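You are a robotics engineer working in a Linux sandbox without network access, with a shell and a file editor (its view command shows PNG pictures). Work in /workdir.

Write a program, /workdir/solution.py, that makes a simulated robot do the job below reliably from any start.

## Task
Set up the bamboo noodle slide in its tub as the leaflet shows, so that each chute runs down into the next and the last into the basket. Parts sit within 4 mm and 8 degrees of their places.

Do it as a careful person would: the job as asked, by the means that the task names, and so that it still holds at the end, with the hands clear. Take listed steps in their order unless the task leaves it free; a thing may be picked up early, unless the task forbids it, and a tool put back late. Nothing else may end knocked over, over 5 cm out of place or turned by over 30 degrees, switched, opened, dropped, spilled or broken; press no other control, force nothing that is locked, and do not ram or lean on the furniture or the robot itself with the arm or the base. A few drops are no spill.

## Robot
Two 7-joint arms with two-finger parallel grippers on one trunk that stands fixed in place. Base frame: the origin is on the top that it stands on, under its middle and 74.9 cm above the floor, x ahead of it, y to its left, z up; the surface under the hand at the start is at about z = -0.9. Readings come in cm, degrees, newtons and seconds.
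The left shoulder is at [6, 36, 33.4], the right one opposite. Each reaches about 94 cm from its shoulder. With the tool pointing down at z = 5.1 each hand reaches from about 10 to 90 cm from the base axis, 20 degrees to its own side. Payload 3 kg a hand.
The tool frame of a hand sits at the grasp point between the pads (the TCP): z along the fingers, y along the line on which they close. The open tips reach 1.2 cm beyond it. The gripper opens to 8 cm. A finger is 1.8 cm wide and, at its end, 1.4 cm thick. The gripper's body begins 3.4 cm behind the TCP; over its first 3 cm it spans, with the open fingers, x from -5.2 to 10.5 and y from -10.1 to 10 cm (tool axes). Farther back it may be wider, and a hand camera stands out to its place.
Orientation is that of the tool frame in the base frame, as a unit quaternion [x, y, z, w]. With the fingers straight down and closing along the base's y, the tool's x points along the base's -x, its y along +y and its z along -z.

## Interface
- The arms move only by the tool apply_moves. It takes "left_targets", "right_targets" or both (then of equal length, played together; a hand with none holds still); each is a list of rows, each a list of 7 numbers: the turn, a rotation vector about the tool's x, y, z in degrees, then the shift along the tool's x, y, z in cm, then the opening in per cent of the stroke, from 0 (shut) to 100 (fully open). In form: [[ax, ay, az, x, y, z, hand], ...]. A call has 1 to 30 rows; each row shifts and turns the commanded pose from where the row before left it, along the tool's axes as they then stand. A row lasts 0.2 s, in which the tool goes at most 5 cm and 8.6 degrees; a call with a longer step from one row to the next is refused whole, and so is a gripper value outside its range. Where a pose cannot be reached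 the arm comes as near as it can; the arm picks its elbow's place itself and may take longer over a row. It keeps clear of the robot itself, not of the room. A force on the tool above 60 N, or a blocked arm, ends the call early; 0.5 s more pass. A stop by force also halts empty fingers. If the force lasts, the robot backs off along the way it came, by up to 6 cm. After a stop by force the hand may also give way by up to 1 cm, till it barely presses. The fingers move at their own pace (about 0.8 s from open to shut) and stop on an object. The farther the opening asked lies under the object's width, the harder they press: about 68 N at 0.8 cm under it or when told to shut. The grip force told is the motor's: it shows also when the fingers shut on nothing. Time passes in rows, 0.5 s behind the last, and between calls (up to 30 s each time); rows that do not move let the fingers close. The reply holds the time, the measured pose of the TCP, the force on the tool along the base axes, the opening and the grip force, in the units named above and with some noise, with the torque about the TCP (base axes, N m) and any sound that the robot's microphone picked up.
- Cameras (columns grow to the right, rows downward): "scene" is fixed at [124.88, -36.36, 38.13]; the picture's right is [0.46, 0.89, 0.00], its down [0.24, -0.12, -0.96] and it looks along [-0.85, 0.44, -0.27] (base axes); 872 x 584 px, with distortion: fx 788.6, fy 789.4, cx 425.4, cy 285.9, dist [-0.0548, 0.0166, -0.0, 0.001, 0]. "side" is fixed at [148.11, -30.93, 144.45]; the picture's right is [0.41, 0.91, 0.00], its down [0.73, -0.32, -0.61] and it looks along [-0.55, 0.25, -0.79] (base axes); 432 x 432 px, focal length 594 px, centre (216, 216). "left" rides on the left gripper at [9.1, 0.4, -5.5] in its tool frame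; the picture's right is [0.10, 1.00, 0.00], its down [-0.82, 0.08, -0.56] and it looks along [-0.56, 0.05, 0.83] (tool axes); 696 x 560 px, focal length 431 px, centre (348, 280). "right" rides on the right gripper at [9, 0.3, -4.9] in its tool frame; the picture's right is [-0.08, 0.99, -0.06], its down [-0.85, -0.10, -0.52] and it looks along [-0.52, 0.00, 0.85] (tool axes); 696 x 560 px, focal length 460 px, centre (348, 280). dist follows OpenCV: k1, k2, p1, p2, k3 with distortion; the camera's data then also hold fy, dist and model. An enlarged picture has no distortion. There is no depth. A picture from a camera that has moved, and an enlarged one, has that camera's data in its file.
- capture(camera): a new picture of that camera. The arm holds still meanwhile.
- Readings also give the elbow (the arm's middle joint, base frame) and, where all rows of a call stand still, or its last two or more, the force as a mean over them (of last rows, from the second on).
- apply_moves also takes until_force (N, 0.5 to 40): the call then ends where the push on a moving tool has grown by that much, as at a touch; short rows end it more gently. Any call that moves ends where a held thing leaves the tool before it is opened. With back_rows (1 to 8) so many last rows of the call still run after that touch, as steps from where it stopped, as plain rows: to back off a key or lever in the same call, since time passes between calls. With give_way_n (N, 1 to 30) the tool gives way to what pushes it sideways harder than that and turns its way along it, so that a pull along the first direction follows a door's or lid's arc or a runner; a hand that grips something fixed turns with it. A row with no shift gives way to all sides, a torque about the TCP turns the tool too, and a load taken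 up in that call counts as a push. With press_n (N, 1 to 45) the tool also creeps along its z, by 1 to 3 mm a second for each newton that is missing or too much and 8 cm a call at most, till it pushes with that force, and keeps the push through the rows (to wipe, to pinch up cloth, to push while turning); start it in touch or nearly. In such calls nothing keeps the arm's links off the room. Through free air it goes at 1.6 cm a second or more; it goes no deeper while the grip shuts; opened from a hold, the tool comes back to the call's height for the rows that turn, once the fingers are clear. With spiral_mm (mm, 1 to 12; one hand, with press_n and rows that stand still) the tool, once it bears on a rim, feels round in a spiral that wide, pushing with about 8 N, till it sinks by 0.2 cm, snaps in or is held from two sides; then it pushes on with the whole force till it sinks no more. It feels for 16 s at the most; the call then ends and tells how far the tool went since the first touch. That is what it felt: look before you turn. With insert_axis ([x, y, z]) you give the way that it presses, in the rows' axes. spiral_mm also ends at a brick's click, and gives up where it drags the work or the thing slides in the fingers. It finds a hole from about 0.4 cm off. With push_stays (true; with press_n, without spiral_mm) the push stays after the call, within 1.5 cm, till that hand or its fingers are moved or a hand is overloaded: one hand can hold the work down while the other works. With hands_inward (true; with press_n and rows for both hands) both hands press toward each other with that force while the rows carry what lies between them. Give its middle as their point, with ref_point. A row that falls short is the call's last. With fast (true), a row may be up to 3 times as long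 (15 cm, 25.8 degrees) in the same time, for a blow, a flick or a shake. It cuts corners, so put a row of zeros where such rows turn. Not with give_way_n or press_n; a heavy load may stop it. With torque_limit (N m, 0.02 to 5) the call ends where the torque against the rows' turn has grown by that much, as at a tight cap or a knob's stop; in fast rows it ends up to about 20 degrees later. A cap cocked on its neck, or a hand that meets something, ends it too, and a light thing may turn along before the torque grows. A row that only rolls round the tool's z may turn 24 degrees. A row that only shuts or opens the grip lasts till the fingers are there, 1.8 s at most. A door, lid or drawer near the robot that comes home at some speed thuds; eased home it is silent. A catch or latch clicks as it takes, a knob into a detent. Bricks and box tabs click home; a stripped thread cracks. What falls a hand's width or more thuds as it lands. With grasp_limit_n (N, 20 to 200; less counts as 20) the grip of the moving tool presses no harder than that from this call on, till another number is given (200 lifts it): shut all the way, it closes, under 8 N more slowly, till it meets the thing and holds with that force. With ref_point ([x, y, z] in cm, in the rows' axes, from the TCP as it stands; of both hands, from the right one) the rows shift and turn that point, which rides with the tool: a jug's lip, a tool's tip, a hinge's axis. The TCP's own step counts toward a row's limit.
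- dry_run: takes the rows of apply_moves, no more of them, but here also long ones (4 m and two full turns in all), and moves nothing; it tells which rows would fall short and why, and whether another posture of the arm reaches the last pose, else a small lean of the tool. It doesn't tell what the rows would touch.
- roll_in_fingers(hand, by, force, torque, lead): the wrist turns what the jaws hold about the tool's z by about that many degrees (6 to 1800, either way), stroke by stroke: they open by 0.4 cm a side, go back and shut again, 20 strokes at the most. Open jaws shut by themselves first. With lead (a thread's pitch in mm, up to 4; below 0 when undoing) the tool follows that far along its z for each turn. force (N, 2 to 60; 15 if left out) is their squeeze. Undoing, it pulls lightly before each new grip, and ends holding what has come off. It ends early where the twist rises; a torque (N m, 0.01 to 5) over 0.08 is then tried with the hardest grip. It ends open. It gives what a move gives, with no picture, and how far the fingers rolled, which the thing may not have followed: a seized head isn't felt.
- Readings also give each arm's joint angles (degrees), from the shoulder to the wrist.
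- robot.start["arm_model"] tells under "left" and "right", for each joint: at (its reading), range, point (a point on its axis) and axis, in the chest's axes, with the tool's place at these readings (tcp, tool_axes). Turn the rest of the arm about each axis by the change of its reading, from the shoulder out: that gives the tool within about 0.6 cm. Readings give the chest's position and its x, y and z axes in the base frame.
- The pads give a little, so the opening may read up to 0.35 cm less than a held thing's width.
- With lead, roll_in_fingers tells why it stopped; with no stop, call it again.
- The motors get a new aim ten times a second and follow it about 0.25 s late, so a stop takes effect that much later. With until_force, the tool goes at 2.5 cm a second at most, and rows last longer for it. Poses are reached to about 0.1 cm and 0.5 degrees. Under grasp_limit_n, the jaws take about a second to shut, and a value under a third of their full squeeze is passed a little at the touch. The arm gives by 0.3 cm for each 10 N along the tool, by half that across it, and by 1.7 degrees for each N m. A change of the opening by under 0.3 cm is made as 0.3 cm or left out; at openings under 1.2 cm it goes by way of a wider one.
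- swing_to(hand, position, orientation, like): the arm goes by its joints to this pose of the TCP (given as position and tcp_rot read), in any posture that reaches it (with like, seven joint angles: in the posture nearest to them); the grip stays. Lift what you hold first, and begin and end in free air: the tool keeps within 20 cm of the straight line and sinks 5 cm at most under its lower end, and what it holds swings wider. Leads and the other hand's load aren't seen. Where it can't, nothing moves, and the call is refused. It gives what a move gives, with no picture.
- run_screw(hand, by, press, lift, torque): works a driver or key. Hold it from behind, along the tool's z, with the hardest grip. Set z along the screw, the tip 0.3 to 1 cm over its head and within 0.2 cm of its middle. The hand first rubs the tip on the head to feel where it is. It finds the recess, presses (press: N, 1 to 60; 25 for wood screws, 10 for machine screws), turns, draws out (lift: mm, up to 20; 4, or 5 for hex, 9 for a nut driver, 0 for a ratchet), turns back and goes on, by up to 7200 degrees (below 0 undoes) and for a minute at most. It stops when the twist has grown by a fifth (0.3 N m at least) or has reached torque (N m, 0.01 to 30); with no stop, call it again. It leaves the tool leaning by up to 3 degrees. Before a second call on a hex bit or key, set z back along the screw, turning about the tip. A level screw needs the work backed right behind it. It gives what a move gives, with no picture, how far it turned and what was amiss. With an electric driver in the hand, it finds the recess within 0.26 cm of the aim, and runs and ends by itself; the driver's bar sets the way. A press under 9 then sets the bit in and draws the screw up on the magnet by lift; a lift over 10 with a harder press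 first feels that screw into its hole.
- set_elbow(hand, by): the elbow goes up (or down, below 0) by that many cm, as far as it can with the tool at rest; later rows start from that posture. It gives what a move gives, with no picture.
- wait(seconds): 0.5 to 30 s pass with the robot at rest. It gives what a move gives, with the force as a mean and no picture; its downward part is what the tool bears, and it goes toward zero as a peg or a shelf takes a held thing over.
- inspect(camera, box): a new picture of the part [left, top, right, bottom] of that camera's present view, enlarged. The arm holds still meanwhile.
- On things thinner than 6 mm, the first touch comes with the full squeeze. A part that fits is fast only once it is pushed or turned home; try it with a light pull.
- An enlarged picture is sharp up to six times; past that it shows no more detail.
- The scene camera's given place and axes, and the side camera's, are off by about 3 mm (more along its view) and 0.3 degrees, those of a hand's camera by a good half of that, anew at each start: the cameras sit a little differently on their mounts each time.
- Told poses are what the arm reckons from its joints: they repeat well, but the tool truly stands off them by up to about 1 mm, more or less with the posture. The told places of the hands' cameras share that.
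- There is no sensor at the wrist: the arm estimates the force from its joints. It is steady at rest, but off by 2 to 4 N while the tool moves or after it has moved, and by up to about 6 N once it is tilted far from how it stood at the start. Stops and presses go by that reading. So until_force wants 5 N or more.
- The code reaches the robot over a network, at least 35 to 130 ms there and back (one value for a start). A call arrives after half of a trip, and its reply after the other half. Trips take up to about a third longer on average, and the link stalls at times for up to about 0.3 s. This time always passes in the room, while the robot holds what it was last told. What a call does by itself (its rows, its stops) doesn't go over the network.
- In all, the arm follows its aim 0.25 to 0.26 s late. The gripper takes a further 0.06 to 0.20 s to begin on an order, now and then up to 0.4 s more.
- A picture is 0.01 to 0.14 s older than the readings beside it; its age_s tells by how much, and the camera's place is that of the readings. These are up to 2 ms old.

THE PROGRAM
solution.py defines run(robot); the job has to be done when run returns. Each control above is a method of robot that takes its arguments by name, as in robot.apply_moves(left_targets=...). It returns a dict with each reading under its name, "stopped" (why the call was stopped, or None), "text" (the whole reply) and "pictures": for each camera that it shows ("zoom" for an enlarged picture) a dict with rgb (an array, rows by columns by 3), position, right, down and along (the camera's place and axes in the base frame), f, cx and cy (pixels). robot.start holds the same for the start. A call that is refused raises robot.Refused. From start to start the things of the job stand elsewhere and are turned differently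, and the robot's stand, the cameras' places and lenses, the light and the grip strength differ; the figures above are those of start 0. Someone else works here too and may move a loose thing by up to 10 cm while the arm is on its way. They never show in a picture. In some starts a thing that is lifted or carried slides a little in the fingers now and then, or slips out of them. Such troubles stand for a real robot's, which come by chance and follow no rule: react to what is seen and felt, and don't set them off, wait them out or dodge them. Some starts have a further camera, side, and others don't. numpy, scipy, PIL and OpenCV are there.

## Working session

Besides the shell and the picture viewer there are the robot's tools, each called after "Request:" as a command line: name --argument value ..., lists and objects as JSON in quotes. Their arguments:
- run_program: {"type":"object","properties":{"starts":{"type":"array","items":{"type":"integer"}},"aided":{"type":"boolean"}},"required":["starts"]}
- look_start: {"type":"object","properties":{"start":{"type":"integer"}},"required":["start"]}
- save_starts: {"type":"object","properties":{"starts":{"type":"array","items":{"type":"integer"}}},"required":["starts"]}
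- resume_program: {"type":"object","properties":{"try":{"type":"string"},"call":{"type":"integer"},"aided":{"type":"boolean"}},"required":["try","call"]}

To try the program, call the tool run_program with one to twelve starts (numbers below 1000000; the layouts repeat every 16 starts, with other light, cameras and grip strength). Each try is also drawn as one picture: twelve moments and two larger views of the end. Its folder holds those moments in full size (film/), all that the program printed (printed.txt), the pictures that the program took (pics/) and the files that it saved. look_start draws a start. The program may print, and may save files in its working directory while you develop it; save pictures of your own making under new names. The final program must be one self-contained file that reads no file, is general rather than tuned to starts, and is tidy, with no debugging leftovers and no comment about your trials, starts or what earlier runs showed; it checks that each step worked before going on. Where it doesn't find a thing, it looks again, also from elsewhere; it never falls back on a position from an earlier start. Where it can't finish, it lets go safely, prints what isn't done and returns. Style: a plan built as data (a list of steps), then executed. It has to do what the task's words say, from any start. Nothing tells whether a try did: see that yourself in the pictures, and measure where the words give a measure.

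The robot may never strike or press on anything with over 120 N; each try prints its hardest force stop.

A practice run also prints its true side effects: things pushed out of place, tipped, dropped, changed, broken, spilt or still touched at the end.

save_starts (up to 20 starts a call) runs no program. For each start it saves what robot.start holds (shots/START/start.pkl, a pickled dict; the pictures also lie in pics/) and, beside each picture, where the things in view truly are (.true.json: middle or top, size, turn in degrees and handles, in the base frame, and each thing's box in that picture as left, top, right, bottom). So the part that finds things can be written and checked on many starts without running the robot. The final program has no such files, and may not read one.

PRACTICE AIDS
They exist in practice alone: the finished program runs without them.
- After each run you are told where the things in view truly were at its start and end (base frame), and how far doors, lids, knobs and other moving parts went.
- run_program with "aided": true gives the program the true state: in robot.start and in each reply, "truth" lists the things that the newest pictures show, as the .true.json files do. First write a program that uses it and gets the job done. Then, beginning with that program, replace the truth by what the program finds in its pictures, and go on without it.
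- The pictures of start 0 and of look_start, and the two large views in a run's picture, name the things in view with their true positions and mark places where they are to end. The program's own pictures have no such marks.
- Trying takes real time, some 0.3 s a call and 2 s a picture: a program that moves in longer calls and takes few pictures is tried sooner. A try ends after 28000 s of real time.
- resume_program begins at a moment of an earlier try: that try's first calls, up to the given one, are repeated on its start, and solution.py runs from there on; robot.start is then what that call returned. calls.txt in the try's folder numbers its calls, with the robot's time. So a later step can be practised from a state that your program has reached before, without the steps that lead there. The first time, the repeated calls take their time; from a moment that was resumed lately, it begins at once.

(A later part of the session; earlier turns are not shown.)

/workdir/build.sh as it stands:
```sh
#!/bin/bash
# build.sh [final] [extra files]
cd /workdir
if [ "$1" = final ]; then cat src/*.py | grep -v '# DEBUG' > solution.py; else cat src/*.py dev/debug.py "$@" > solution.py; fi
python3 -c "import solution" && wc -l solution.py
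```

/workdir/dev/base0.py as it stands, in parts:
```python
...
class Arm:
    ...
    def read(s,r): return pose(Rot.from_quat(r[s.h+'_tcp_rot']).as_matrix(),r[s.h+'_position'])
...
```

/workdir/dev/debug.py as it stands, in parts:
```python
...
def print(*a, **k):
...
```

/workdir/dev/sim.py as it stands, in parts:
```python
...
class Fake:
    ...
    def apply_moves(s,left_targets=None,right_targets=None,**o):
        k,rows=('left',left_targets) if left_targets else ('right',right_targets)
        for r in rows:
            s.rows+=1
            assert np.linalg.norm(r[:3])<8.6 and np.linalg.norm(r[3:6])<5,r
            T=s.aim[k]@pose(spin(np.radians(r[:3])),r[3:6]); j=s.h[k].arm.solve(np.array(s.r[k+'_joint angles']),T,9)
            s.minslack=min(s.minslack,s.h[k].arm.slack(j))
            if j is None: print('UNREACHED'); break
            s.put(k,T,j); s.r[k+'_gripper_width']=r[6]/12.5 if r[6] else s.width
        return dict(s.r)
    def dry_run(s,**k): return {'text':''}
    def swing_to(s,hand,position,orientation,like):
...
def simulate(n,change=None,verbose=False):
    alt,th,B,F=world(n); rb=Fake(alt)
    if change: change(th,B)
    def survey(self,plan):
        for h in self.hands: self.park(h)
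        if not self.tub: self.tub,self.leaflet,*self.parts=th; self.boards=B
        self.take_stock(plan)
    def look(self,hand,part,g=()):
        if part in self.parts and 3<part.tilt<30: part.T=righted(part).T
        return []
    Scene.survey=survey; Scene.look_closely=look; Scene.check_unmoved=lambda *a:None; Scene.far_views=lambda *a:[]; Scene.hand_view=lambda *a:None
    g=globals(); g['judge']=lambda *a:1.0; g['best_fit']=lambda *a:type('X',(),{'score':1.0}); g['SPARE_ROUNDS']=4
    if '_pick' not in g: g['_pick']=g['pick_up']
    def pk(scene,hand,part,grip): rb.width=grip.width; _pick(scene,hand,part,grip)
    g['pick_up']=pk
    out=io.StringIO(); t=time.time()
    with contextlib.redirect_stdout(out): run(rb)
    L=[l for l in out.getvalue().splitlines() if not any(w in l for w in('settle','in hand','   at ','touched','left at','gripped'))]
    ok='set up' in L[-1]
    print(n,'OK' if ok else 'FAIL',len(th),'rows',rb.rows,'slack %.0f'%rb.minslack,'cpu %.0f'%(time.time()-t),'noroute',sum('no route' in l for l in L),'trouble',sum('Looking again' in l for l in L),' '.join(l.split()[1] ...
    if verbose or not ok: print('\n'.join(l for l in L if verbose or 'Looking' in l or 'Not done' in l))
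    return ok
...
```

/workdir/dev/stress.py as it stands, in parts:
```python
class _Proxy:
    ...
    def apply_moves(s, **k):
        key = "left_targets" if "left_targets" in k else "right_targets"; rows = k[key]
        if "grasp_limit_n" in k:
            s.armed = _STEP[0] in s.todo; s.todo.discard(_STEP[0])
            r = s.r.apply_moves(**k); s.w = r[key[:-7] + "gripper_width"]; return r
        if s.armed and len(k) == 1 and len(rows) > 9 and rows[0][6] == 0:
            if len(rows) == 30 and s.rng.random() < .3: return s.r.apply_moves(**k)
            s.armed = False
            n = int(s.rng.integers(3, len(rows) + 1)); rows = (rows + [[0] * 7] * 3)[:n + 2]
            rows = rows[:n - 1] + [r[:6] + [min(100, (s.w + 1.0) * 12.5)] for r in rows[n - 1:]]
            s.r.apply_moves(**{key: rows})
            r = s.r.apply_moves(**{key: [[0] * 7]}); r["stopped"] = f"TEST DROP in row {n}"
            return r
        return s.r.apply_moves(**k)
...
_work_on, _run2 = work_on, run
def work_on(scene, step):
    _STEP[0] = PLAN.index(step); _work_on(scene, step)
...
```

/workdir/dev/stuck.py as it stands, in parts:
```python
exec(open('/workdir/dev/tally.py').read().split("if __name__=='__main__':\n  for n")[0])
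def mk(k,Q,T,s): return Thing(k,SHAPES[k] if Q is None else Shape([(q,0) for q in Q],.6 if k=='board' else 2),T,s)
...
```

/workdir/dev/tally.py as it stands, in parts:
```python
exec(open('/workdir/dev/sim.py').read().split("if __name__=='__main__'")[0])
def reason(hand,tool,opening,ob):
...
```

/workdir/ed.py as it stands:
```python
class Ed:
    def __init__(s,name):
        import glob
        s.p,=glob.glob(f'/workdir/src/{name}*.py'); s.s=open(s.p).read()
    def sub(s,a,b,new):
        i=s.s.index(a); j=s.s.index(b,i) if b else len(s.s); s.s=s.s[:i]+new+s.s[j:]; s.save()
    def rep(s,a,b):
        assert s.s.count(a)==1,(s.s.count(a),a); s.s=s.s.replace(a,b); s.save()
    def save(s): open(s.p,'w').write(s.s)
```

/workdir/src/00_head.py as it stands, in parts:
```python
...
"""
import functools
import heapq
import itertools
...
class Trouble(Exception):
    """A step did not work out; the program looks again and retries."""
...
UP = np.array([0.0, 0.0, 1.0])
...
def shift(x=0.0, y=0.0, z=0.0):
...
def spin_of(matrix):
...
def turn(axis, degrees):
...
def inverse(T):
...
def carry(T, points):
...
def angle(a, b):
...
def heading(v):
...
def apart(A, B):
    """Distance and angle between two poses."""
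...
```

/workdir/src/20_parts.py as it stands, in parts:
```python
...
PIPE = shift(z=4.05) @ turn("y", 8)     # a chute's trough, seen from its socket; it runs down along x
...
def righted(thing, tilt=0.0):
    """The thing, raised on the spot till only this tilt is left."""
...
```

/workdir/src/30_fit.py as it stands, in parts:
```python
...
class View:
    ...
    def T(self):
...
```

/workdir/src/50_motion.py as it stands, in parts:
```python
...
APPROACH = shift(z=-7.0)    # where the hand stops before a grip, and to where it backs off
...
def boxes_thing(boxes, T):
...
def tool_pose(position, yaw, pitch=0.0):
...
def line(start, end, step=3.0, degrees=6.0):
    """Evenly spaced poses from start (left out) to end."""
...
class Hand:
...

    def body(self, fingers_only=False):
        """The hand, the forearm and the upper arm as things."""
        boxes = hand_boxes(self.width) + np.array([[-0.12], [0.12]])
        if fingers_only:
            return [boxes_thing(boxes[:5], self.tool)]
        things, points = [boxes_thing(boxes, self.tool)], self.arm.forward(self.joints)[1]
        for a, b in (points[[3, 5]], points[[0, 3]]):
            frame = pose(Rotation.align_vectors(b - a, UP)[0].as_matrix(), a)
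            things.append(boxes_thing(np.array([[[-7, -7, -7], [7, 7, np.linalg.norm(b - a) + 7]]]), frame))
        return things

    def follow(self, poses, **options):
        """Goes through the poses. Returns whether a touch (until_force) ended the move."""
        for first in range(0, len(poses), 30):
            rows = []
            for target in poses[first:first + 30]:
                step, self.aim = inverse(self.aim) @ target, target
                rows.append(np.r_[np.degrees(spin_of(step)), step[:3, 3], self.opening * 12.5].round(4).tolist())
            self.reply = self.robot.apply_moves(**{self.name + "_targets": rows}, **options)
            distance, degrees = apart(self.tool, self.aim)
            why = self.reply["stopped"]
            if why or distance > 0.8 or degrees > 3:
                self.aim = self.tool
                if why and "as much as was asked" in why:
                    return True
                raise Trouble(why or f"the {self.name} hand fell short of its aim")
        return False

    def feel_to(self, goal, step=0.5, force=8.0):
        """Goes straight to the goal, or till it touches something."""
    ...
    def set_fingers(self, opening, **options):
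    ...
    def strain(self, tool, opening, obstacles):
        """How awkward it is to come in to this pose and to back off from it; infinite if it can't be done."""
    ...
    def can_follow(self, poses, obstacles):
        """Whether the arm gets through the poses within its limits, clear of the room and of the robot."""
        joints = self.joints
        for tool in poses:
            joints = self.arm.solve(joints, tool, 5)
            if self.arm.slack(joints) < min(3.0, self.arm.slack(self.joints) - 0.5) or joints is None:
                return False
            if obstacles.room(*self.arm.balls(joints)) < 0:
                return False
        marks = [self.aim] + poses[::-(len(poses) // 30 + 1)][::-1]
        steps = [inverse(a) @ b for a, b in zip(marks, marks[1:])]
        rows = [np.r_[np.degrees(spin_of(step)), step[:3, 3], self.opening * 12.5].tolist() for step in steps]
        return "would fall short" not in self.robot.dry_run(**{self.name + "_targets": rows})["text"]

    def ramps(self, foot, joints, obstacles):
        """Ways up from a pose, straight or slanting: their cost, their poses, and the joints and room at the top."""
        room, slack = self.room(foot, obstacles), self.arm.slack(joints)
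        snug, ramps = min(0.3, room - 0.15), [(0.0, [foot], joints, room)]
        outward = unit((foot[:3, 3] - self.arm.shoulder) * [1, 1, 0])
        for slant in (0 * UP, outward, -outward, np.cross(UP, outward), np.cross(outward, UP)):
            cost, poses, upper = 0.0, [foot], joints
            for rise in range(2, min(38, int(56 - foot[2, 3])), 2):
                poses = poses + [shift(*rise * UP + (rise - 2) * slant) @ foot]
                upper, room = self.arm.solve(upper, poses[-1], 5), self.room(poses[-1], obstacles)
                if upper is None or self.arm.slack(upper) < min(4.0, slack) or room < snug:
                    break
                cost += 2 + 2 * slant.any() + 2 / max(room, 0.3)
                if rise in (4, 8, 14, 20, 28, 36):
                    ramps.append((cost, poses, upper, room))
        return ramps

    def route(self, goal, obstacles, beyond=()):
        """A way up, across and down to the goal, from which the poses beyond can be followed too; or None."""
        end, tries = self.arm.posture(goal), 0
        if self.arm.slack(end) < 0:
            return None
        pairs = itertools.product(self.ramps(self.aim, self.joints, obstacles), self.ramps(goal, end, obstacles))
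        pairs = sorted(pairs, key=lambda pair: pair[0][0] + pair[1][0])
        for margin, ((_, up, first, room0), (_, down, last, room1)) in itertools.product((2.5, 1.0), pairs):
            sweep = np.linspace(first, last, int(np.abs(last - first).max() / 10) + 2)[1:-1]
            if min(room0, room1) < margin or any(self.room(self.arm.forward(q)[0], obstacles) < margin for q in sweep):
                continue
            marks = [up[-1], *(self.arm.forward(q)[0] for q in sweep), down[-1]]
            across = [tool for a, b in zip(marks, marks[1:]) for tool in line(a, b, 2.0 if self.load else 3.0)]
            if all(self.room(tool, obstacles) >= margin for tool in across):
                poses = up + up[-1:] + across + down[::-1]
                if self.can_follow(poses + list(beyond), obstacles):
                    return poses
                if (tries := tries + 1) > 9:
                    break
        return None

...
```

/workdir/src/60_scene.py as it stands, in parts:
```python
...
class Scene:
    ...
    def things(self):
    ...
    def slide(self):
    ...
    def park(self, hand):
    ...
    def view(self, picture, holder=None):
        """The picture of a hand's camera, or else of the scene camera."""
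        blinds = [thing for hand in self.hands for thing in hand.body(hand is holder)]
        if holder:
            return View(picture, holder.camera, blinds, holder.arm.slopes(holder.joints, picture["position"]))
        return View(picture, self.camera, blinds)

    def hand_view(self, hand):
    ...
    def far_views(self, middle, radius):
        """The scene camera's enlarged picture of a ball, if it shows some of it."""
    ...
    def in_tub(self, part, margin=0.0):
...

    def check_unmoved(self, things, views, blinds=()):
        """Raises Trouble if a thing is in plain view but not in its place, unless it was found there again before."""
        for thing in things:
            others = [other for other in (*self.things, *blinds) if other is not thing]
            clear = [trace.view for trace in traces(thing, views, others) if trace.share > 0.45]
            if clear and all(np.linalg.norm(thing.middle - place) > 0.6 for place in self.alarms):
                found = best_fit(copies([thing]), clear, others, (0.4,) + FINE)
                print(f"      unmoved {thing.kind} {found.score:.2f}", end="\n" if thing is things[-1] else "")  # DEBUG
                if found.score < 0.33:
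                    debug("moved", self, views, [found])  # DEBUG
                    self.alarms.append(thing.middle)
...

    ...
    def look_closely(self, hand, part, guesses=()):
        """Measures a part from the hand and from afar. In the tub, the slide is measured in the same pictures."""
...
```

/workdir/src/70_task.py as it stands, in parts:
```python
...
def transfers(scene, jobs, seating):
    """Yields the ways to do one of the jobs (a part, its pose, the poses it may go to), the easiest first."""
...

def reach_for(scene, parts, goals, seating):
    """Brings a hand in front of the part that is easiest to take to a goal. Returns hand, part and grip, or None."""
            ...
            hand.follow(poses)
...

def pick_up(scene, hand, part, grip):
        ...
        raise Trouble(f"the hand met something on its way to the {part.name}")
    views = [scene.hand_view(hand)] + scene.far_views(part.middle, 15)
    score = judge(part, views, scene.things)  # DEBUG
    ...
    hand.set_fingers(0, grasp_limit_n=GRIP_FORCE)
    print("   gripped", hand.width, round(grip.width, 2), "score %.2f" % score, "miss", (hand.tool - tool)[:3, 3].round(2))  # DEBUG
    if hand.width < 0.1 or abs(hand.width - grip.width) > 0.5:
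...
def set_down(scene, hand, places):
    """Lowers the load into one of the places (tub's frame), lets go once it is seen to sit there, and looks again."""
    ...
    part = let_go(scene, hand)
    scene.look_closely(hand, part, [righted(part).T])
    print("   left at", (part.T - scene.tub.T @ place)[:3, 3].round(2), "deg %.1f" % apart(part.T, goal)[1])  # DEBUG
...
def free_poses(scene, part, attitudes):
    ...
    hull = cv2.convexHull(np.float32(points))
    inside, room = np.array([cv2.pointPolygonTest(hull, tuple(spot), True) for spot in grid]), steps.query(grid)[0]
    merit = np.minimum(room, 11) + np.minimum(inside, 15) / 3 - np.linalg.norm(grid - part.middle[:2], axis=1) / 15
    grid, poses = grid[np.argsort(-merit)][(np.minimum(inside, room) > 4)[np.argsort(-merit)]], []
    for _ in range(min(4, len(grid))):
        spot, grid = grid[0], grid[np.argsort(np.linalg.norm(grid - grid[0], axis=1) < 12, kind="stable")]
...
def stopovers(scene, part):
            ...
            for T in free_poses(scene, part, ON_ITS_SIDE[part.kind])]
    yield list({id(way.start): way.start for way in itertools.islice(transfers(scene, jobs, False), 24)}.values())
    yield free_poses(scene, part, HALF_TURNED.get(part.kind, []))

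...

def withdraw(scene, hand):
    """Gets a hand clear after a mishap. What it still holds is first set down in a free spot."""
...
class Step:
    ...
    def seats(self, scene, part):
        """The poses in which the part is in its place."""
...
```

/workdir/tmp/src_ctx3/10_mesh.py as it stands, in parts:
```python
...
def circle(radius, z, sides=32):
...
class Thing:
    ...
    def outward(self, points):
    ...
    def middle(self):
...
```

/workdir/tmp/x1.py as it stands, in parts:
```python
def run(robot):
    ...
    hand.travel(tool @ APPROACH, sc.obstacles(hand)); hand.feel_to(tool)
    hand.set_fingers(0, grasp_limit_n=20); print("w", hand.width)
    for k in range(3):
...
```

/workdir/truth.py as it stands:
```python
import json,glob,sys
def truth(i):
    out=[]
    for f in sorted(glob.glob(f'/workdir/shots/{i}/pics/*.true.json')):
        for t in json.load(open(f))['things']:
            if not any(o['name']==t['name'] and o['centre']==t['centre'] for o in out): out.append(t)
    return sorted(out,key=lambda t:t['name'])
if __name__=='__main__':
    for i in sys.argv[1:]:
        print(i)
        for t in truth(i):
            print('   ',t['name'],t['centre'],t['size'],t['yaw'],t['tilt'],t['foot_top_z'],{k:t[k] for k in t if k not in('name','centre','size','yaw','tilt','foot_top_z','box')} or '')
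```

```bash
cd /workdir && cp -r src tmp/src_ctx4 && cat > tmp/e1.py <<'EOF'
import sys; sys.path.insert(0,'/workdir')
from ed import Ed
e=Ed('00'); e.rep("import functools\n","import copy\nimport functools\n")
e=Ed('50')
e.sub('''    def follow(self, poses, **options):''','''            distance, degrees = apart(self.tool, self.aim)''','''    def rows(self, poses):
        """The argument that leads this hand from its aim through the poses."""
        steps = [inverse(a) @ b for a, b in zip([self.aim, *poses], poses)]
        rows = [np.r_[np.degrees(spin_of(step)), step[:3, 3], self.opening * 12.5] for step in steps]
        return {self.name + "_targets": np.round(rows, 4).tolist()}

    def follow(self, poses, **options):
        """Goes through the poses. Returns whether a touch (until_force) ended the move."""
        for some in (poses[first:first + 30] for first in range(0, len(poses), 30)):
            self.reply, self.aim = self.robot.apply_moves(**self.rows(some), **options), some[-1]
''')
e.sub('''        marks = [self.aim] + poses[::-(len''','''    def ramps(''','''        marks = poses[::-(len(poses) // 30 + 1)][::-1]
        return "would fall short" not in self.robot.dry_run(**self.rows(marks))["text"]

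''')
e.rep('''    def body(self, fingers_only=False):
        """The hand, the forearm and the upper arm as things."""''','''    def body(self, fingers_only=False, girth=7.0):
        """The hand, the forearm and the upper arm as things."""''')
e.rep('''things.append(boxes_thing(np.array([[[-7, -7, -7], [7, 7, np.linalg.norm(b - a) + 7]]]), frame))''',
      '''things.append(boxes_thing(np.array([[[-girth] * 3, girth + UP * np.linalg.norm(b - a)]]), frame))''')
e=Ed('60')
e.rep("hand.body(hand is holder)]","hand.body(hand is holder, girth=10)]")
e.rep("def check_unmoved(self, things, views, blinds=()):","def check_unmoved(self, things, views, blinds=(), share=0.45):")
e.rep("if trace.share > 0.45]","if trace.share > share]")
e=Ed('70')
e.sub('''    views = [scene.hand_view(hand)] + scene.far_views(part.middle, 15)''','''    hand.set_fingers(0, grasp''','''    if grip.firm:
        scene.check_unmoved([part], [scene.hand_view(hand)] + scene.far_views(part.middle, 15), share=0)
''')
e.rep('''"score %.2f" % score, ''','')
e.rep('''    scene.look_closely(hand, part, [righted(part).T])''','''    scene.look_closely(hand, part, [righted(part, tilt).T for tilt in (0, min(part.tilt, 76))])''')
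e.rep('''    inside, room = np.array([cv2.pointPolygonTest(hull, tuple(spot), True) for spot in grid]), steps.query(grid)[0]
''','''    inside, room = np.array([cv2.pointPolygonTest(hull, tuple(spot), True) for spot in grid]), steps.query(grid)[0]
    for fallen in (other for other in scene.parts if other is not part and other.tilt > 30):
        room = np.minimum(room, np.linalg.norm(grid - fallen.middle[:2], axis=1) - 16)
''')
e.rep('''    return poses


def stopovers''','''    return [T for T in poses if part not in scene.parts or np.greater(apart(T, part.T), (5, 40)).any()]


def stopovers''')
e.sub('''def work_on(scene, step):''','''def withdraw(''','''def move(scene, parts, goals, seating):
    """Takes one of the parts to one of the goals. Returns whether there was a way to."""
    places = [inverse(scene.tub.T) @ goal for goal in goals]
    if not (goals and (found := reach_for(scene, parts, goals, seating))):
        return False
    pick_up(scene, *found)
    set_down(scene, found[0], places)
    scene.park(found[0])
    return True


def drags(scene, chute):
    """Yields the hand, its pose on top of a chute that lies on its side, and a shift after which a grip reaches that."""
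    obstacles = {hand: scene.obstacles(hand, chute) for hand in scene.hands}
    along, spread = chute.T[:3, :3] @ PIPE[:3, 0], chute.cloud - chute.middle
    core = chute.cloud - (spread - np.outer(spread @ along, along)) / 4     # the skin may brush what it lies against
    jobs = []
    for way in carry(turn("z", heading(along)), circle(1, 0, 36)):
        if -0.55 < way @ chute.T[:3, :3] @ PIPE[:3, 2] < 0.2:               # drawn sideways, it would roll
            free = [min(each.room(core + way * far) for each in obstacles.values()) > 0.3 for far in range(1, 16)]
            ends = [shift(*way * far) @ chute.T for far in range(3, 16, 3) if all(free[:far])]
            jobs += [(chute, T, [T]) for T in ends]
    tips = chute.outward(carry(PIPE, np.outer([0, 3, -3, 6, -6], [1, 0, 0]))) + UP * (2.25 * chute.size + 1.05)
    tools = [tool_pose(tip, yaw, pitch) for tip in tips for yaw in range(0, 360, 20) for pitch in (0, 18, -18, 32, -32)]
    starts = [(hand.strain(tool, 0, obstacles[hand]), hand, tool) for hand in scene.hands for tool in tools]
    starts = sorted((start for start in starts if start[0] < np.inf), key=lambda start: start[0])
    for end in handy_poses(scene, jobs, 200):
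        change = end @ inverse(chute.T)
        for _, hand, tool in starts[:40]:
            if all(hand.strain(T, 0, obstacles[hand]) < np.inf for T in line(tool, change @ tool, 1.5)):
                yield hand, tool, change
                break


def drag_clear(scene, part):
    """Draws a chute that no grip reaches into the open, under the shut fingers. Returns whether there was a way to."""
    for hand, tool, change in drags(scene, part) if part.kind == "chute" and 55 < part.tilt < 135 else ():
        hand.opening = 0
        if poses := hand.route(tool @ APPROACH, scene.obstacles(hand), line(tool @ APPROACH, tool) + line(tool, change @ tool)):
            print("   drag", hand.name, part.middle.round(1), "by", change[:3, 3].round(1), "lean %.0f" % angle(tool[:3, 2], -UP))  # DEBUG
            hand.follow(poses)
            before = part.T
            scene.look_closely(hand, part)
            if apart(part.T, before)[0] > 1:
                raise Trouble(f"the {part.name} has shifted")
            if hand.feel_to(shift(z=1) @ tool) or not hand.feel_to(shift(z=-0.7) @ tool, 0.25, 6):
                raise Trouble(f"the fingers missed the {part.name}")
            hand.follow(line(hand.aim, change @ hand.aim, 0.55), press_n=7, insert_axis=(-hand.aim[2, :3]).tolist())
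            hand.aim = hand.tool
            hand.follow(line(hand.aim, hand.aim @ APPROACH, 1.0))
            scene.look_closely(hand, part, line(before, change @ before, 2.0))
            print("   dragged", (part.T - before)[:3, 3].round(1), apart(part.T, before))  # DEBUG
            if apart(part.T, before)[0] < 1:
                raise Trouble(f"the {part.name} doesn't slide")
            scene.park(hand)
            return True
    return False


def in_the_way(scene, part):
    """A part that keeps the hands from this one, if there is one. The slide can only be taken down from its top."""
    bare = copy.copy(scene)
    bare.parts = []
    for other in dict.fromkeys([part, *scene.slide[1:], *scene.parts]):
        bare.parts.append(other)
        if not any(transfers(bare, [(part, part.T, [part.T])], False)):
            return [] if other is part else scene.slide[-1:] if other in scene.slide else [other]
    return []


def work_on(scene, step):
    """Seats the step's part. If no grip allows that, it moves the part, or else what is in the way, so that one does.

    Parts that have fallen into the tub or beside it come first.
    """
    def handle(parts):
        due = [part for part in parts if part.kind == step.kind and part in loose]
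        return (due and move(scene, due, step.seats(scene, due[0]), True)
                or any(move(scene, [part], poses, False) for part in parts for poses in stopovers(scene, part))
                or any(drag_clear(scene, part) for part in parts))

    loose = [part for part in scene.parts if part not in scene.slide]
    strays = [part for part in loose if scene.in_tub(part, 12 * (part.tilt > 30))]
    for parts in (strays, [part for part in loose if part.kind == step.kind and part not in strays]):
        if handle(parts) or any(handle(in_the_way(scene, part)) for part in parts):
            return
    raise Trouble("its part is out of sight or out of reach")


''')
e.rep('''    yield list({id(way.start): way.start for way in itertools.islice(transfers(scene, jobs, False), 24)}.values())
''','''    yield handy_poses(scene, jobs, 24)
''')
e.rep('''def reach_for(''','''def handy_poses(scene, jobs, count):
    """The poses from which so many of the easiest ways to do one of the jobs start."""
    return list({id(way.start): way.start for way in itertools.islice(transfers(scene, jobs, False), count)}.values())


def reach_for(''')
EOF
python3 tmp/e1.py && python3 - <<'EOF'
p='/workdir/dev/sim.py'; s=open(p).read()
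s=s.replace("Scene.check_unmoved=lambda *a:None","Scene.check_unmoved=lambda *a,**k:None")
s=s.replace("""        if part in self.parts and 3<part.tilt<30""","""        if len(g) and hand.opening==0 and not hand.load: part.T=g[-1]
        if part in self.parts and 3<part.tilt<30""")
s=s.replace("""        return dict(s.r)
    def dry_run""","""        if o.get('until_force')==6 and rows[0][6]==0 and s.drag: return dict(s.r,stopped='as much as was asked')
        return dict(s.r)
    drag=False
    def dry_run""")
s=s.replace("""    out=io.StringIO()""","""    if '_drag' not in g: g['_drag']=g['drag_clear']
    def dg(scene,part):
        rb.drag=True; rb.width=0
        try: return _drag(scene,part)
        finally: rb.drag=False
    g['drag_clear']=dg
    out=io.StringIO()""")
s=s.replace("g['SPARE_ROUNDS']=4","g['SPARE_ROUNDS']=8")
open(p,'w').write(s)
EOF
export OMP_NUM_THREADS=1 OPENBLAS_NUM_THREADS=1
(for f in 013_start33/s033 013_start39/s027; do timeout 250 python3 dev/stuck.py runs/$f.pkl -s -v; done > tmp/a.txt 2>&1 &  timeout 500 python3 dev/stuck.py runs/013_start40/s032.pkl -s -v > tmp/b.txt 2>&1; wait); grep -v "^   left (\|^   right (" tmp/a.txt tmp/b.txt -h | cut -c1-160
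```

```text
['basket into the ring', 'tall post onto its peg', 'medium post onto its p', 'short post onto its pe', 'chute onto the short p', 'chute onto the medium ']
chute [39.78 23.54  1.78] in tub [14.63 16.46  1.93] tilt 76
0 OK 9 rows 709 slack 15 cpu 25 noroute 0 trouble 0 l:c9.0 r:c10.9 r:c3.3
Next: chute onto the tall post, running into the middle chute.
   drag right [39.8 23.5  1.8] by [0.8 6.  0. ] lean 0
   dragged [ 0.8  6.  -0. ] (6.000000000000001, 2.091309789151873e-06)
Next: chute onto the tall post, running into the middle chute.
   reach left chute [40.5 29.5  1.8] cost 9.0 grip 485 [ 0.  -0.8  0.2] lean 14 open 4.1 STOPOVER
   carry strain 5.2 rows 49 top 25
Next: chute onto the tall post, running into the middle chute.
   reach right chute [ 45.9 -23.8   2.4] cost 10.9 grip 481 [-7.7  0.   5.1] lean 48 open 2.0 STOPOVER
   carry strain 2.0 rows 75 top 20
Next: chute onto the tall post, running into the middle chute.
   reach right chute [ 48.  -22.1   3.4] cost 3.3 grip 0 [-2.   0.   4.1] lean 8 open 6.2 
   carry strain 2.6 rows 26 top 27
The slide is set up.
['basket into the ring', 'tall post onto its peg', 'medium post onto its p', 'short post onto its pe', 'chute onto the short p', 'chute onto the medium ']
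chute [33.54 26.9   1.3 ] in tub [ 7.38 19.41  1.92] tilt 76
0 OK 9 rows 617 slack 11 cpu 24 noroute 0 trouble 0 l:c8.9 r:c10.3 r:c3.2
Next: chute onto the tall post, running into the middle chute.
   drag left [33.5 26.9  1.3] by [ 1.7 14.9 -0. ] lean 32
   dragged [ 1.7 14.9  0. ] (14.999999999999996, 2.9575586669421963e-06)
Next: chute onto the tall post, running into the middle chute.
   reach left chute [35.2 41.8  1.3] cost 8.9 grip 459 [ 0.  -0.8  0.3] lean 14 open 4.3 STOPOVER
   carry strain 5.2 rows 56 top 26
Next: chute onto the tall post, running into the middle chute.
   reach right chute [ 49.2 -15.    1.9] cost 10.3 grip 457 [-8.3  0.   5.5] lean 42 open 2.0 STOPOVER
   carry strain 2.2 rows 35 top 13
Next: chute onto the tall post, running into the middle chute.
   reach right chute [ 51.9 -16.1   3. ] cost 3.2 grip 0 [-2.   0.   4.4] lean 8 open 6.6 
   carry strain 2.8 rows 27 top 28
The slide is set up.
['basket into the ring', 'tall post onto its peg', 'medium post onto its p', 'short post onto its pe', 'chute onto the short p']
chute [48.1  24.39  2.64] in tub [23.16 -8.07  2.8 ] tilt 75
chute [48.4  31.58  2.82] in tub [ 30.07 -11.21   3.  ] tilt 87
0 OK 9 rows 1036 slack 18 cpu 33 noroute 0 trouble 0 r:c8.8 l:c8.4 r:c10.5 r:c3.6 l:c10.4 r:c3.1
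Next: chute onto the medium post, running into the low chute.
   drag left [48.1 24.4  2.6] by [-1.9  2.3  0. ] lean 18
   dragged [-1.9  2.3 -0. ] (3.0000000000000044, 2.4148365394514667e-06)
Next: chute onto the medium post, running into the low chute.
   reach right chute [46.2 26.7  2.6] cost 8.8 grip 552 [0.  0.8 0.2] lean 15 open 4.1 STOPOVER
   carry strain 4.9 rows 58 top 34
Next: chute onto the medium post, running into the low chute.
   reach left chute [48.4 31.6  2.8] cost 8.4 grip 511 [0.  0.8 0.2] lean 3 open 4.1 STOPOVER
   carry strain 3.4 rows 25 top 13
Next: chute onto the medium post, running into the low chute.
   reach right chute [ 57.7 -26.    2.4] cost 10.5 grip 521 [-7.6  0.   5.1] lean 42 open 2.0 STOPOVER
   carry strain 2.4 rows 29 top 16
Next: chute onto the medium post, running into the low chute.
   reach right chute [ 56.1 -28.    3.4] cost 3.6 grip 236 [ 2.  -0.   3.5] lean 8 open 6.2 
   carry strain 3.5 rows 47 top 21
Next: chute onto the tall post, running into the middle chute.
   reach left chute [46.  37.7  2.4] cost 10.4 grip 521 [-7.6  0.   5.1] lean 42 open 2.0 STOPOVER
   carry strain 6.4 rows 64 top 22
Next: chute onto the tall post, running into the middle chute.
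   reach right chute [ 55.9 -27.9   3.4] cost 3.1 grip 0 [-2.  0.  4.] lean 8 open 6.2 
   carry strain 3.0 rows 41 top 27
The slide is set up.
```

```bash
cd /workdir && export OMP_NUM_THREADS=1 OPENBLAS_NUM_THREADS=1 && (python3 dev/sim.py 0 1 2 3 4 5 6 7 > tmp/a.txt 2>&1 & python3 dev/sim.py 8 9 10 11 12 13 14 15 > tmp/b.txt 2>&1; wait); cat tmp/a.txt tmp/b.txt; sed -i 's/n = int(s.rng.integers(3, len(rows) + 1)); rows/n = min(28, int(s.rng.integers(3, len(rows) + 1))); rows/' dev/stress.py && ./build.sh dev/stress.py
```

```text
0 OK 9 rows 1090 slack 14 cpu 13 noroute 0 trouble 0 r:b3.8 l:t3.6 r:m3.4 r:s3.9 r:c5.5 l:c7.0 l:c5.7
1 OK 9 rows 1114 slack 18 cpu 11 noroute 0 trouble 0 r:b3.4 l:t3.3 l:m3.3 r:s4.1 r:c4.7 l:c4.8 l:c3.5
2 OK 9 rows 1044 slack 13 cpu 11 noroute 0 trouble 0 r:b3.4 l:t3.1 l:m3.3 r:s4.4 l:c4.2 l:c3.2 l:c6.9
3 OK 9 rows 1082 slack 11 cpu 13 noroute 0 trouble 0 r:b3.7 l:t3.4 l:m3.5 r:s4.1 l:c4.3 r:c4.4 l:c5.9
4 OK 9 rows 1058 slack 8 cpu 12 noroute 0 trouble 0 l:b3.7 l:t3.5 l:m3.4 r:s4.4 l:c4.6 l:c3.9 l:c5.2
5 OK 9 rows 1066 slack 16 cpu 11 noroute 0 trouble 0 r:b3.5 l:t3.3 r:m3.4 l:s4.2 l:c4.5 l:c4.4 r:c4.4
6 OK 9 rows 1073 slack 24 cpu 10 noroute 0 trouble 0 r:b3.6 l:t3.3 l:m3.4 l:s4.4 l:c3.8 l:c4.0 r:c6.2
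7 OK 9 rows 1046 slack 13 cpu 11 noroute 0 trouble 0 r:b3.6 l:t3.3 l:m3.3 r:s4.1 l:c3.9 l:c3.8 l:c4.4
8 OK 9 rows 1079 slack 18 cpu 10 noroute 0 trouble 0 r:b3.6 l:t3.3 r:m3.5 r:s4.1 r:c5.2 l:c3.4 r:c3.9
9 OK 9 rows 1083 slack 5 cpu 11 noroute 0 trouble 0 r:b3.1 l:t3.3 l:m3.2 r:s4.8 l:c4.0 l:c3.9 r:c3.9
10 OK 9 rows 1041 slack 13 cpu 9 noroute 0 trouble 0 r:b3.2 l:t3.3 r:m3.8 r:s4.3 l:c4.2 l:c4.1 l:c3.2
11 OK 9 rows 1063 slack 22 cpu 12 noroute 0 trouble 0 r:b3.6 r:t3.2 l:m3.3 l:s4.5 l:c5.6 l:c5.8 l:c4.1
12 OK 9 rows 988 slack 7 cpu 10 noroute 0 trouble 0 l:b3.8 r:t3.0 r:m3.4 r:s4.1 l:c4.7 l:c4.3 l:c6.8
13 OK 9 rows 1395 slack 5 cpu 23 noroute 0 trouble 0 r:b3.5 l:t3.7 r:m3.6 r:s4.0 l:c3.8 l:c4.6 l:c13.4 l:c10.8 r:c3.2
14 OK 9 rows 1371 slack 12 cpu 21 noroute 0 trouble 0 r:b3.2 r:t3.3 l:m3.3 r:s3.7 l:c3.9 l:c3.3 r:c9.3 r:c10.2 r:c3.1
15 OK 9 rows 1139 slack 7 cpu 15 noroute 0 trouble 0 r:b3.6 l:t3.2 r:m3.5 r:s7.0 r:s3.8 l:c6.3 l:c6.6 l:c3.6
1746 solution.py
```

Request:
run_program --starts '[33,39,40,43,48,50]'

```text
start 33: the program ran to its end; ended at 931 s after 468 calls; force stops 0; side effects: none; picture: runs/015_start33/film.png
truly, at the start (base frame, cm): noodle tub middle [50.4, 5.3, 1.4], turned 72.0 degrees; catch basket middle [60.0, -26.8, 2.6], turned -63.0 degrees; short bamboo post middle [52.1, -30.8, 3.7], turned -127.0 degrees; bamboo chute middle [66.9, 31.5, 3.5], turned -123.0 degrees; medium bamboo post middle [45.7, -16.0, 6.5], turned 98.0 degrees; bamboo chute middle [60.4, 35.7, 3.5], turned -123.0 degrees; tall bamboo post middle [38.8, -25.1, 9.2], turned -90.0 degrees; bamboo chute middle [36.0, 32.6, 2.7], turned -4.0 degrees; bamboo post board middle [49.2, -23.3, 0.3], turned 69.0 degrees; chute board middle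 [60.3, 35.6, 0.7], turned 57.0 degrees
truly, at the end (base frame, cm): noodle tub middle [50.4, 5.3, 1.4], turned 72.0 degrees; catch basket middle [53.5, -3.3, 3.0], turned 53.0 degrees; short bamboo post middle [57.4, 5.1, 4.1], turned -108.0 degrees; bamboo chute middle [43.1, 6.1, 19.8], turned 72.0 degrees; medium bamboo post middle [50.7, 12.8, 6.9], turned -18.0 degrees; bamboo chute middle [50.6, 12.8, 14.2], turned -18.0 degrees; tall bamboo post middle [43.1, 6.2, 9.6], turned -108.0 degrees; bamboo chute middle [57.4, 5.2, 8.6], turned -108.0 degrees
Looking again: TEST DROP in row 28.
Looking again: TEST DROP in row 8.
Looking again: TEST DROP in row 15.
The slide is set up.

start 39: the program ran to its end; ended at 1030 s after 482 calls; force stops 0; side effects: none; picture: runs/015_start39/film.png
truly, at the start (base frame, cm): noodle tub middle [50.8, 14.0, 1.1], turned 74.0 degrees; catch basket middle [57.6, -9.4, 2.3], turned 85.0 degrees; short bamboo post middle [49.5, -24.1, 3.5], turned -165.0 degrees; bamboo chute middle [64.7, 36.8, 3.2], turned -62.0 degrees; medium bamboo post middle [41.2, -18.4, 6.5], turned 115.0 degrees; bamboo chute middle [52.2, 41.3, 3.2], turned -100.0 degrees; tall bamboo post middle [45.2, -6.0, 9.5], turned -157.0 degrees; bamboo chute middle [40.4, 43.2, 2.4], turned 85.0 degrees; bamboo post board middle [53.3, -16.2, -0.2], turned 91.0 degrees; chute board middle [54.5, 41.1, 0.2], turned 68.0 degrees
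truly, at the end (base frame, cm): noodle tub middle [50.8, 14.0, 1.1], turned 74.0 degrees; catch basket middle [54.7, 4.7, 2.8], turned -35.0 degrees; short bamboo post middle [58.4, 14.1, 3.9], turned -106.0 degrees; bamboo chute middle [58.4, 14.2, 8.9], turned -106.0 degrees; medium bamboo post middle [50.9, 22.1, 7.0], turned -14.0 degrees; bamboo chute middle [50.7, 22.1, 14.9], turned -11.0 degrees; tall bamboo post middle [42.9, 14.6, 10.0], turned 164.0 degrees; bamboo chute middle [36.6, 30.2, 1.6], turned 64.0 degrees
Looking again: TEST DROP in row 18.
Looking again: TEST DROP in row 27.
Looking again: TEST DROP in row 19.
Looking again: its part is out of sight or out of reach.
Looking again: its part is out of sight or out of reach.
Looking again: its part is out of sight or out of reach.
GAVE UP

start 40: the program ran to its end; ended at 887 s after 455 calls; force stops 0; side effects: none; picture: runs/015_start40/film.png
truly, at the start (base frame, cm): noodle tub middle [49.2, 1.2, 1.5], turned 112.0 degrees; catch basket middle [65.9, -23.0, 2.7], turned 23.0 degrees; short bamboo post middle [49.8, -39.5, 3.7], turned 8.0 degrees; bamboo chute middle [54.9, 34.2, 3.5], turned 122.0 degrees; medium bamboo post middle [50.4, -22.6, 6.5], turned 84.0 degrees; bamboo chute middle [45.3, 29.2, 3.5], turned 124.0 degrees; tall bamboo post middle [42.7, -26.5, 9.2], turned -61.0 degrees; bamboo chute middle [34.0, 27.4, 3.5], turned -158.0 degrees; noodle slide leaflet middle [22.3, -0.7, 13.3], turned 95.0 degrees; chute board middle [47.6, 29.8, 0.8], turned 122.0 degrees; bamboo post board middle [57.3, -27.6, 0.4], turned 121.0 degrees
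truly, at the end (base frame, cm): noodle tub middle [49.2, 1.2, 1.5], turned 112.0 degrees; catch basket middle [57.3, -3.4, 3.1], turned 84.0 degrees; short bamboo post middle [54.7, 5.5, 4.1], turned 112.0 degrees; bamboo chute middle [54.6, 5.6, 8.7], turned -68.0 degrees; medium bamboo post middle [44.7, 7.0, 6.9], turned 113.0 degrees; bamboo chute middle [44.6, 7.0, 14.2], turned 22.0 degrees; tall bamboo post middle [43.2, -2.8, 9.6], turned -68.0 degrees; bamboo chute middle [65.0, -34.0, 2.6], turned 71.0 degrees; bamboo post board middle [57.3, -27.6, 0.4], turned 121.0 degrees
Looking again: stopped in row 5 (left hand): the held thing left the tool; the commanded pose is now the measured one.
Looking again: TEST DROP in row 25.
Looking again: TEST DROP in row 17.
Looking again: the fingers missed the chute.
Looking again: the right hand has no free way.
Looking again: the right hand has no free way.
Looking again: the right hand has no free way.
GAVE UP

start 43: the program ran to its end; ended at 870 s after 436 calls; force stops 0; side effects: none; picture: runs/015_start43/film.png
truly, at the start (base frame, cm): noodle tub middle [49.5, 8.1, 1.5], turned 91.0 degrees; catch basket middle [59.8, -27.2, 2.7], turned 55.0 degrees; short bamboo post middle [42.7, -28.4, 3.8], turned -129.0 degrees; bamboo chute middle [62.3, 40.1, 3.5], turned -88.0 degrees; medium bamboo post middle [42.5, -13.7, 6.5], turned 149.0 degrees; bamboo chute middle [55.8, 36.2, 3.5], turned 85.0 degrees; tall bamboo post middle [47.7, -23.9, 9.3], turned -39.0 degrees; bamboo chute middle [47.9, 37.0, 3.5], turned 85.0 degrees; bamboo post board middle [51.8, -21.2, 0.4], turned 82.0 degrees; noodle slide leaflet middle [23.4, 7.3, 13.2], turned 83.0 degrees; chute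 board middle [55.8, 36.3, 0.7], turned 85.0 degrees
truly, at the end (base frame, cm): noodle tub middle [49.6, 8.0, 1.5], turned 91.0 degrees; catch basket middle [55.4, 1.0, 3.0], turned 153.0 degrees; short bamboo post middle [56.2, 10.2, 4.1], turned 1.0 degrees; bamboo chute middle [47.4, 15.0, 14.1], turned 1.0 degrees; medium bamboo post middle [47.5, 15.1, 6.8], turned 2.0 degrees; bamboo chute middle [56.2, 10.2, 8.6], turned -89.0 degrees; tall bamboo post middle [42.6, 6.5, 9.6], turned 1.0 degrees; bamboo chute middle [42.6, 6.3, 19.5], turned 92.0 degrees
Looking again: TEST DROP in row 26.
Looking again: TEST DROP in row 23.
Looking again: TEST DROP in row 7.
The slide is set up.

start 48: the program ran to its end; ended at 1248 s after 623 calls; force stops 0; side effects: none; picture: runs/015_start48/film.png
truly, at the start (base frame, cm): noodle tub middle [44.0, 12.1, 0.6], turned 108.0 degrees; catch basket middle [60.2, -10.0, 1.8], turned 65.0 degrees; short bamboo post middle [60.7, -23.4, 2.9], turned 82.0 degrees; bamboo chute middle [49.3, 42.2, 2.7], turned 134.0 degrees; medium bamboo post middle [44.4, -8.7, 5.8], turned -104.0 degrees; bamboo chute middle [44.2, 37.5, 2.7], turned -55.0 degrees; tall bamboo post middle [52.0, -17.7, 8.6], turned -9.0 degrees; bamboo chute middle [30.1, 37.9, 2.7], turned 171.0 degrees; bamboo post board middle [56.4, -13.9, -0.5], turned 111.0 degrees; chute board middle [43.5, 39.8, -0.2], turned 114.0 degrees; noodle slide leaflet middle [20.2, -0.5, 12.3], turned 112.0 degrees
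truly, at the end (base frame, cm): noodle tub middle [44.0, 12.1, 0.6], turned 108.0 degrees; catch basket middle [51.8, 6.8, 2.3], turned 95.0 degrees; short bamboo post middle [50.0, 16.1, 3.4], turned -73.0 degrees; bamboo chute middle [49.9, 16.2, 8.0], turned -73.0 degrees; medium bamboo post middle [39.9, 18.5, 6.2], turned 18.0 degrees; bamboo chute middle [37.5, 8.3, 19.5], turned 108.0 degrees; tall bamboo post middle [37.5, 8.5, 9.1], turned 18.0 degrees; bamboo chute middle [39.8, 18.4, 13.7], turned 17.0 degrees
Looking again: TEST DROP in row 16.
Looking again: TEST DROP in row 12.
Looking again: stopped in row 10 (right hand): the held thing left the tool; the commanded pose is now the measured one.
Looking again: TEST DROP in row 21.
Looking again: stopped in row 1 (right hand): the held thing left the tool; the commanded pose is now the measured one.
The slide is set up.

start 50: the program ran to its end; ended at 1300 s after 661 calls; force stops 0; side effects: none; picture: runs/015_start50/film.png
truly, at the start (base frame, cm): noodle tub middle [50.1, 3.9, 1.4], turned 79.0 degrees; catch basket middle [53.6, -19.8, 2.8], turned 96.0 degrees; short bamboo post middle [44.8, -31.0, 3.9], turned 164.0 degrees; bamboo chute middle [66.0, 29.9, 3.6], turned -120.0 degrees; medium bamboo post middle [36.6, -23.9, 6.8], turned 64.0 degrees; bamboo chute middle [59.7, 36.9, 3.6], turned -123.0 degrees; tall bamboo post middle [38.4, -18.3, 9.7], turned -141.0 degrees; bamboo chute middle [38.0, 37.7, 2.8], turned 149.0 degrees; bamboo post board middle [48.0, -22.6, 0.3], turned 78.0 degrees; noodle slide leaflet middle [24.3, 7.6, 13.1], turned 81.0 degrees; chute board middle [59.6, 36.8, 0.7], turned 57.0 degrees
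truly, at the end (base frame, cm): noodle tub middle [50.1, 3.9, 1.4], turned 79.0 degrees; catch basket middle [54.7, -4.8, 3.1], turned -128.0 degrees; short bamboo post middle [57.4, 4.6, 4.2], turned -101.0 degrees; bamboo chute middle [57.4, 4.7, 9.0], turned -101.0 degrees; medium bamboo post middle [49.5, 11.7, 7.1], turned 169.0 degrees; bamboo chute middle [49.3, 11.8, 14.8], turned -11.0 degrees; tall bamboo post middle [42.4, 3.9, 10.0], turned -10.0 degrees; bamboo chute middle [42.5, 3.8, 20.6], turned 80.0 degrees
Looking again: TEST DROP in row 11.
Looking again: TEST DROP in row 15.
Looking again: there is no free way for the medium post.
The medium post is let down where it is: there is no free way for the medium post.
Looking again: TEST DROP in row 4.
The slide is set up.
```

```bash
cd /workdir && cat log.sh; for s in 39 40 50; do echo == $s; ls runs/015_start$s/*.pkl; done; ./log.sh runs/015_start40 | tail -32 | cut -c1-190; echo; ./log.sh runs/015_start50 | grep -B14 -A6 "no free way for the medium post.$" | head -50| cut -c1-190
```

```text
#!/bin/bash
for d in "$@"; do echo "== $d"; python3 - "$d" <<'PY'
import sys,re
sv=False
for l in open(sys.argv[1]+'/log.txt'):
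    l=re.sub(r' +',' ',l.rstrip())
    if ' survey t=' in l: print(l.split(' t=')[0]+']',end=''); sv=True; n=0; continue
    if sv:
        m=re.match(r' (\w+) (\S+) (\[.*\]) yaw (\S+) tilt (\S+)',l)
        if m:
            n+=1
            if float(m[5])>5 or float(m[2])<.5: print(' %s %s %s y%s t%s;'%m.groups(),end='')
            continue
        print(' n=%d'%(n-1)); sv=False
    if 'left at' in l:
        v=[abs(float(x)) for x in re.findall(r'-?\d+\.\d*',l)]
        if max(v[:3])>.25 or v[3]>4: print(l)
    elif 'reach' in l: print(re.sub(r'grip \d+ ','',l))
    elif re.search("Looking|Not done|set up|no route|Error|Traceback|sticks|jumps|gone| moved t|let down",l): print(l[:110])
PY
done
== 39
runs/015_start39/s027.pkl
runs/015_start39/s028.pkl
runs/015_start39/s029.pkl
== 40
runs/015_start40/s021.pkl
runs/015_start40/s031.pkl
== 50
runs/015_start50/s007.pkl
runs/015_start50/s013.pkl
runs/015_start50/s015.pkl
runs/015_start50/s041.pkl
== runs/015_start40
 [1 survey] n=7
 reach right basket [ 66. -23. 2.6] cost 3.6 [2.6 3. 3.1] lean 20 open 2.2
 reach left tall [ 42.8 -26.4 9.2] cost 3.3 [-0. 0. 14.6] lean 0 open 5.8
Looking again: stopped in row 5 (left hand): the held thing left the tool; the commanded pose is now the measu
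 [7 survey] n=7
 reach left tall [ 42.9 -26.4 9.2] cost 3.3 [ 0. -0. 14.6] lean 0 open 5.8
 reach right medium [ 50.4 -22.6 6.4] cost 3.4 [-0. -0. 9.1] lean 0 open 5.8
 reach right short [ 49.9 -39.4 3.7] cost 4.1 [-0. -0. 3.6] lean 1 open 5.8
 reach right chute [34.1 27.4 3.6] cost 5.1 [-2. 0. 4.] lean 8 open 6.2
Looking again: TEST DROP in row 25.
 [21 survey] chute 0.75 [40.18 23.69 2.81] y130.3 t86.2; n=7
 reach left chute [55. 34.2 3.6] cost 5.6 [-2. 0. 4.] lean 23 open 6.2
 reach left chute [45.5 29.4 3.6] cost 4.5 [ 2. -0. 3.5] lean 8 open 6.2
 reach right chute [40.2 23.7 2.8] cost 8.1 [ 0. -0.8 0.2] lean 4 open 4.1 STOPOVER
Looking again: TEST DROP in row 17.
 [31 survey] chute 0.54 [ 65.25 -34.08 2.5 ] y-93.7 t72.2; n=7
 reach right chute [ 65.3 -34.1 2.5] cost 11.6 [-7.6 0. 5.1] lean 39 open 2.0 STOPOVER
Looking again: the fingers missed the chute.
Looking again: the right hand has no free way.
Looking again: the right hand has no free way.
Looking again: the right hand has no free way.

== runs/015_start50
 [1 survey] n=7
 reach right basket [ 53.6 -19.8 2.8] cost 3.4 [ 2.9 -3. 3.3] lean 20 open 2.2
 reach left tall [ 38.4 -18.3 9.7] cost 3.1 [-0. 0. 15.4] lean 0 open 6.0
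Looking again: TEST DROP in row 11.
 [7 survey] tall 0.94 [48. 2.02 2.9 ] y7.6 t90.1; n=7
 reach left tall [48. 2. 2.9] cost 8.9 [-0.3 -0.1 15.3] lean 35 open 6.0
 reach left medium [ 36.6 -23.9 6.8] cost 3.3 [-0. -0. 9.6] lean 0 open 6.0
Looking again: TEST DROP in row 15.
 [13 survey] medium 0.94 [50.17 2.7 2.89] y-12.0 t89.8; n=7
 reach left medium [50.2 2.7 2.9] cost 10.9 [-0.7 0.1 1. ] lean 20 open 6.0 STOPOVER
Looking again: there is no free way for the medium post.
The medium post is let down where it is: there is no free way for the medium post.
 [15 survey] medium 0.93 [50.22 2.71 2.91] y-10.5 t90.0; n=7
 reach left medium [50.2 2.7 2.9] cost 11.5 [-0.5 0.1 2.8] lean 40 open 6.0 STOPOVER
 left at [ 0.08 -1.03 -0.01] deg 44.1
 reach right medium [ 56.1 -22.9 2.6] cost 8.3 [-0.2 -0.2 9.5] lean 45 open 6.0 STOPOVER
 reach right medium [ 50. -22.2 6.8] cost 3.4 [-0. 0. 9.6] lean 1 open 6.0
 reach right short [ 44.8 -31. 4. ] cost 4.5 [-0. -0. 3.8] lean 0 open 6.0
```

```bash
cd /workdir && tail -22 runs/015_start40/log.txt | cut -c1-200; ls runs/015_start40/ | tail -12; ls runs/015_start40/film | tail -4; python3 mont.py tmp/m.jpg 1 1500 runs/015_start40/d031_survey.jpg runs/015_start40/d032_close.jpg runs/015_start39/d027_survey.jpg; export OMP_NUM_THREADS=1 OPENBLAS_NUM_THREADS=1; python3 dev/stuck.py runs/015_start39/s027.pkl
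```

```text
Looking again: TEST DROP in row 17.
      [31 survey t=847 cpu=183] tub 0.89 [49.29  1.23  1.48] yaw 112.2 tilt 0.0
         leaflet 0.74 [24.4  -0.51 13.33] yaw 4.9 tilt 0.0
         chute 0.82 [44.68  7.03 14.14] yaw 22.1 tilt 0.2
         chute 0.83 [54.69  5.66  8.62] yaw -67.7 tilt 0.2
         short 0.88 [54.71  5.55  4.09] yaw 111.9 tilt 0.1
         medium 1.04 [44.76  7.07  6.84] yaw 23.3 tilt 0.1
         tall 1.01 [43.23 -2.8   9.58] yaw 21.7 tilt 0.1
         basket 0.73 [57.3  -3.31  3.02] yaw 61.1 tilt 0.4
         chute 0.54 [ 65.25 -34.08   2.5 ] yaw -93.7 tilt 72.2
Next: chute onto the tall post, running into the middle chute.
   reach right chute [ 65.3 -34.1   2.5] cost 11.6 grip 479 [-7.6  0.   5.1] lean 39 open 2.0 STOPOVER
      [32 close t=873 cpu=184] chute 0.68 [ 65.01 -34.1    2.49] yaw -93.9 tilt 76.1 | tub 0.89 [49.29  1.23  1.48] yaw 112.2 tilt 0.0
      unmoved chute 0.68
      settle [0.4  0.13 0.03]
      settle [0.39 0.12 0.04]
      settle [0.39 0.12 0.04]
   gripped 0.0 0.4 miss [ 0.05 -0.13 -0.2 ]
Looking again: the fingers missed the chute.
Looking again: the right hand has no free way.
Looking again: the right hand has no free way.
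Looking again: the right hand has no free way.
d029_close.jpg
d030_close.jpg
d031_survey.jpg
d032_close.jpg
film
film.png
log.txt
pics
printed.txt
s021.pkl
s031.pkl
solution.py
08_435s.png
09_546s.png
10_729s.png
11_887s.png
['basket into the ring', 'tall post onto its peg', 'medium post onto its p', 'short post onto its pe', 'chute onto the short p', 'chute onto the medium ']
chute [36.62 30.27  1.66] in tub [11.27 17.43  2.15] tilt 166
   left (2.9, False) {'palm+upper+wrist': 3, 'palm+upper': 3, 'upper': 3, 'cam': 6, 'pod': 8, 'cam+pod+upper+wrist': 8, 'j4': 10, 'ok': 4, 'upper+wrist': 4, 'pod+upper+wrist': 6, 'pod+side+upper+wrist': 6}
   right (2.9, False) {'palm+upper+wrist': 3, 'palm+upper': 3, 'upper': 3, 'cam': 6, 'pod': 8, 'cam+pod+upper+wrist': 8, 'balls': 4, 'ok': 10, 'upper+wrist': 4, 'pod+upper+wrist': 6, 'pod+side+upper+wrist': 6}
```

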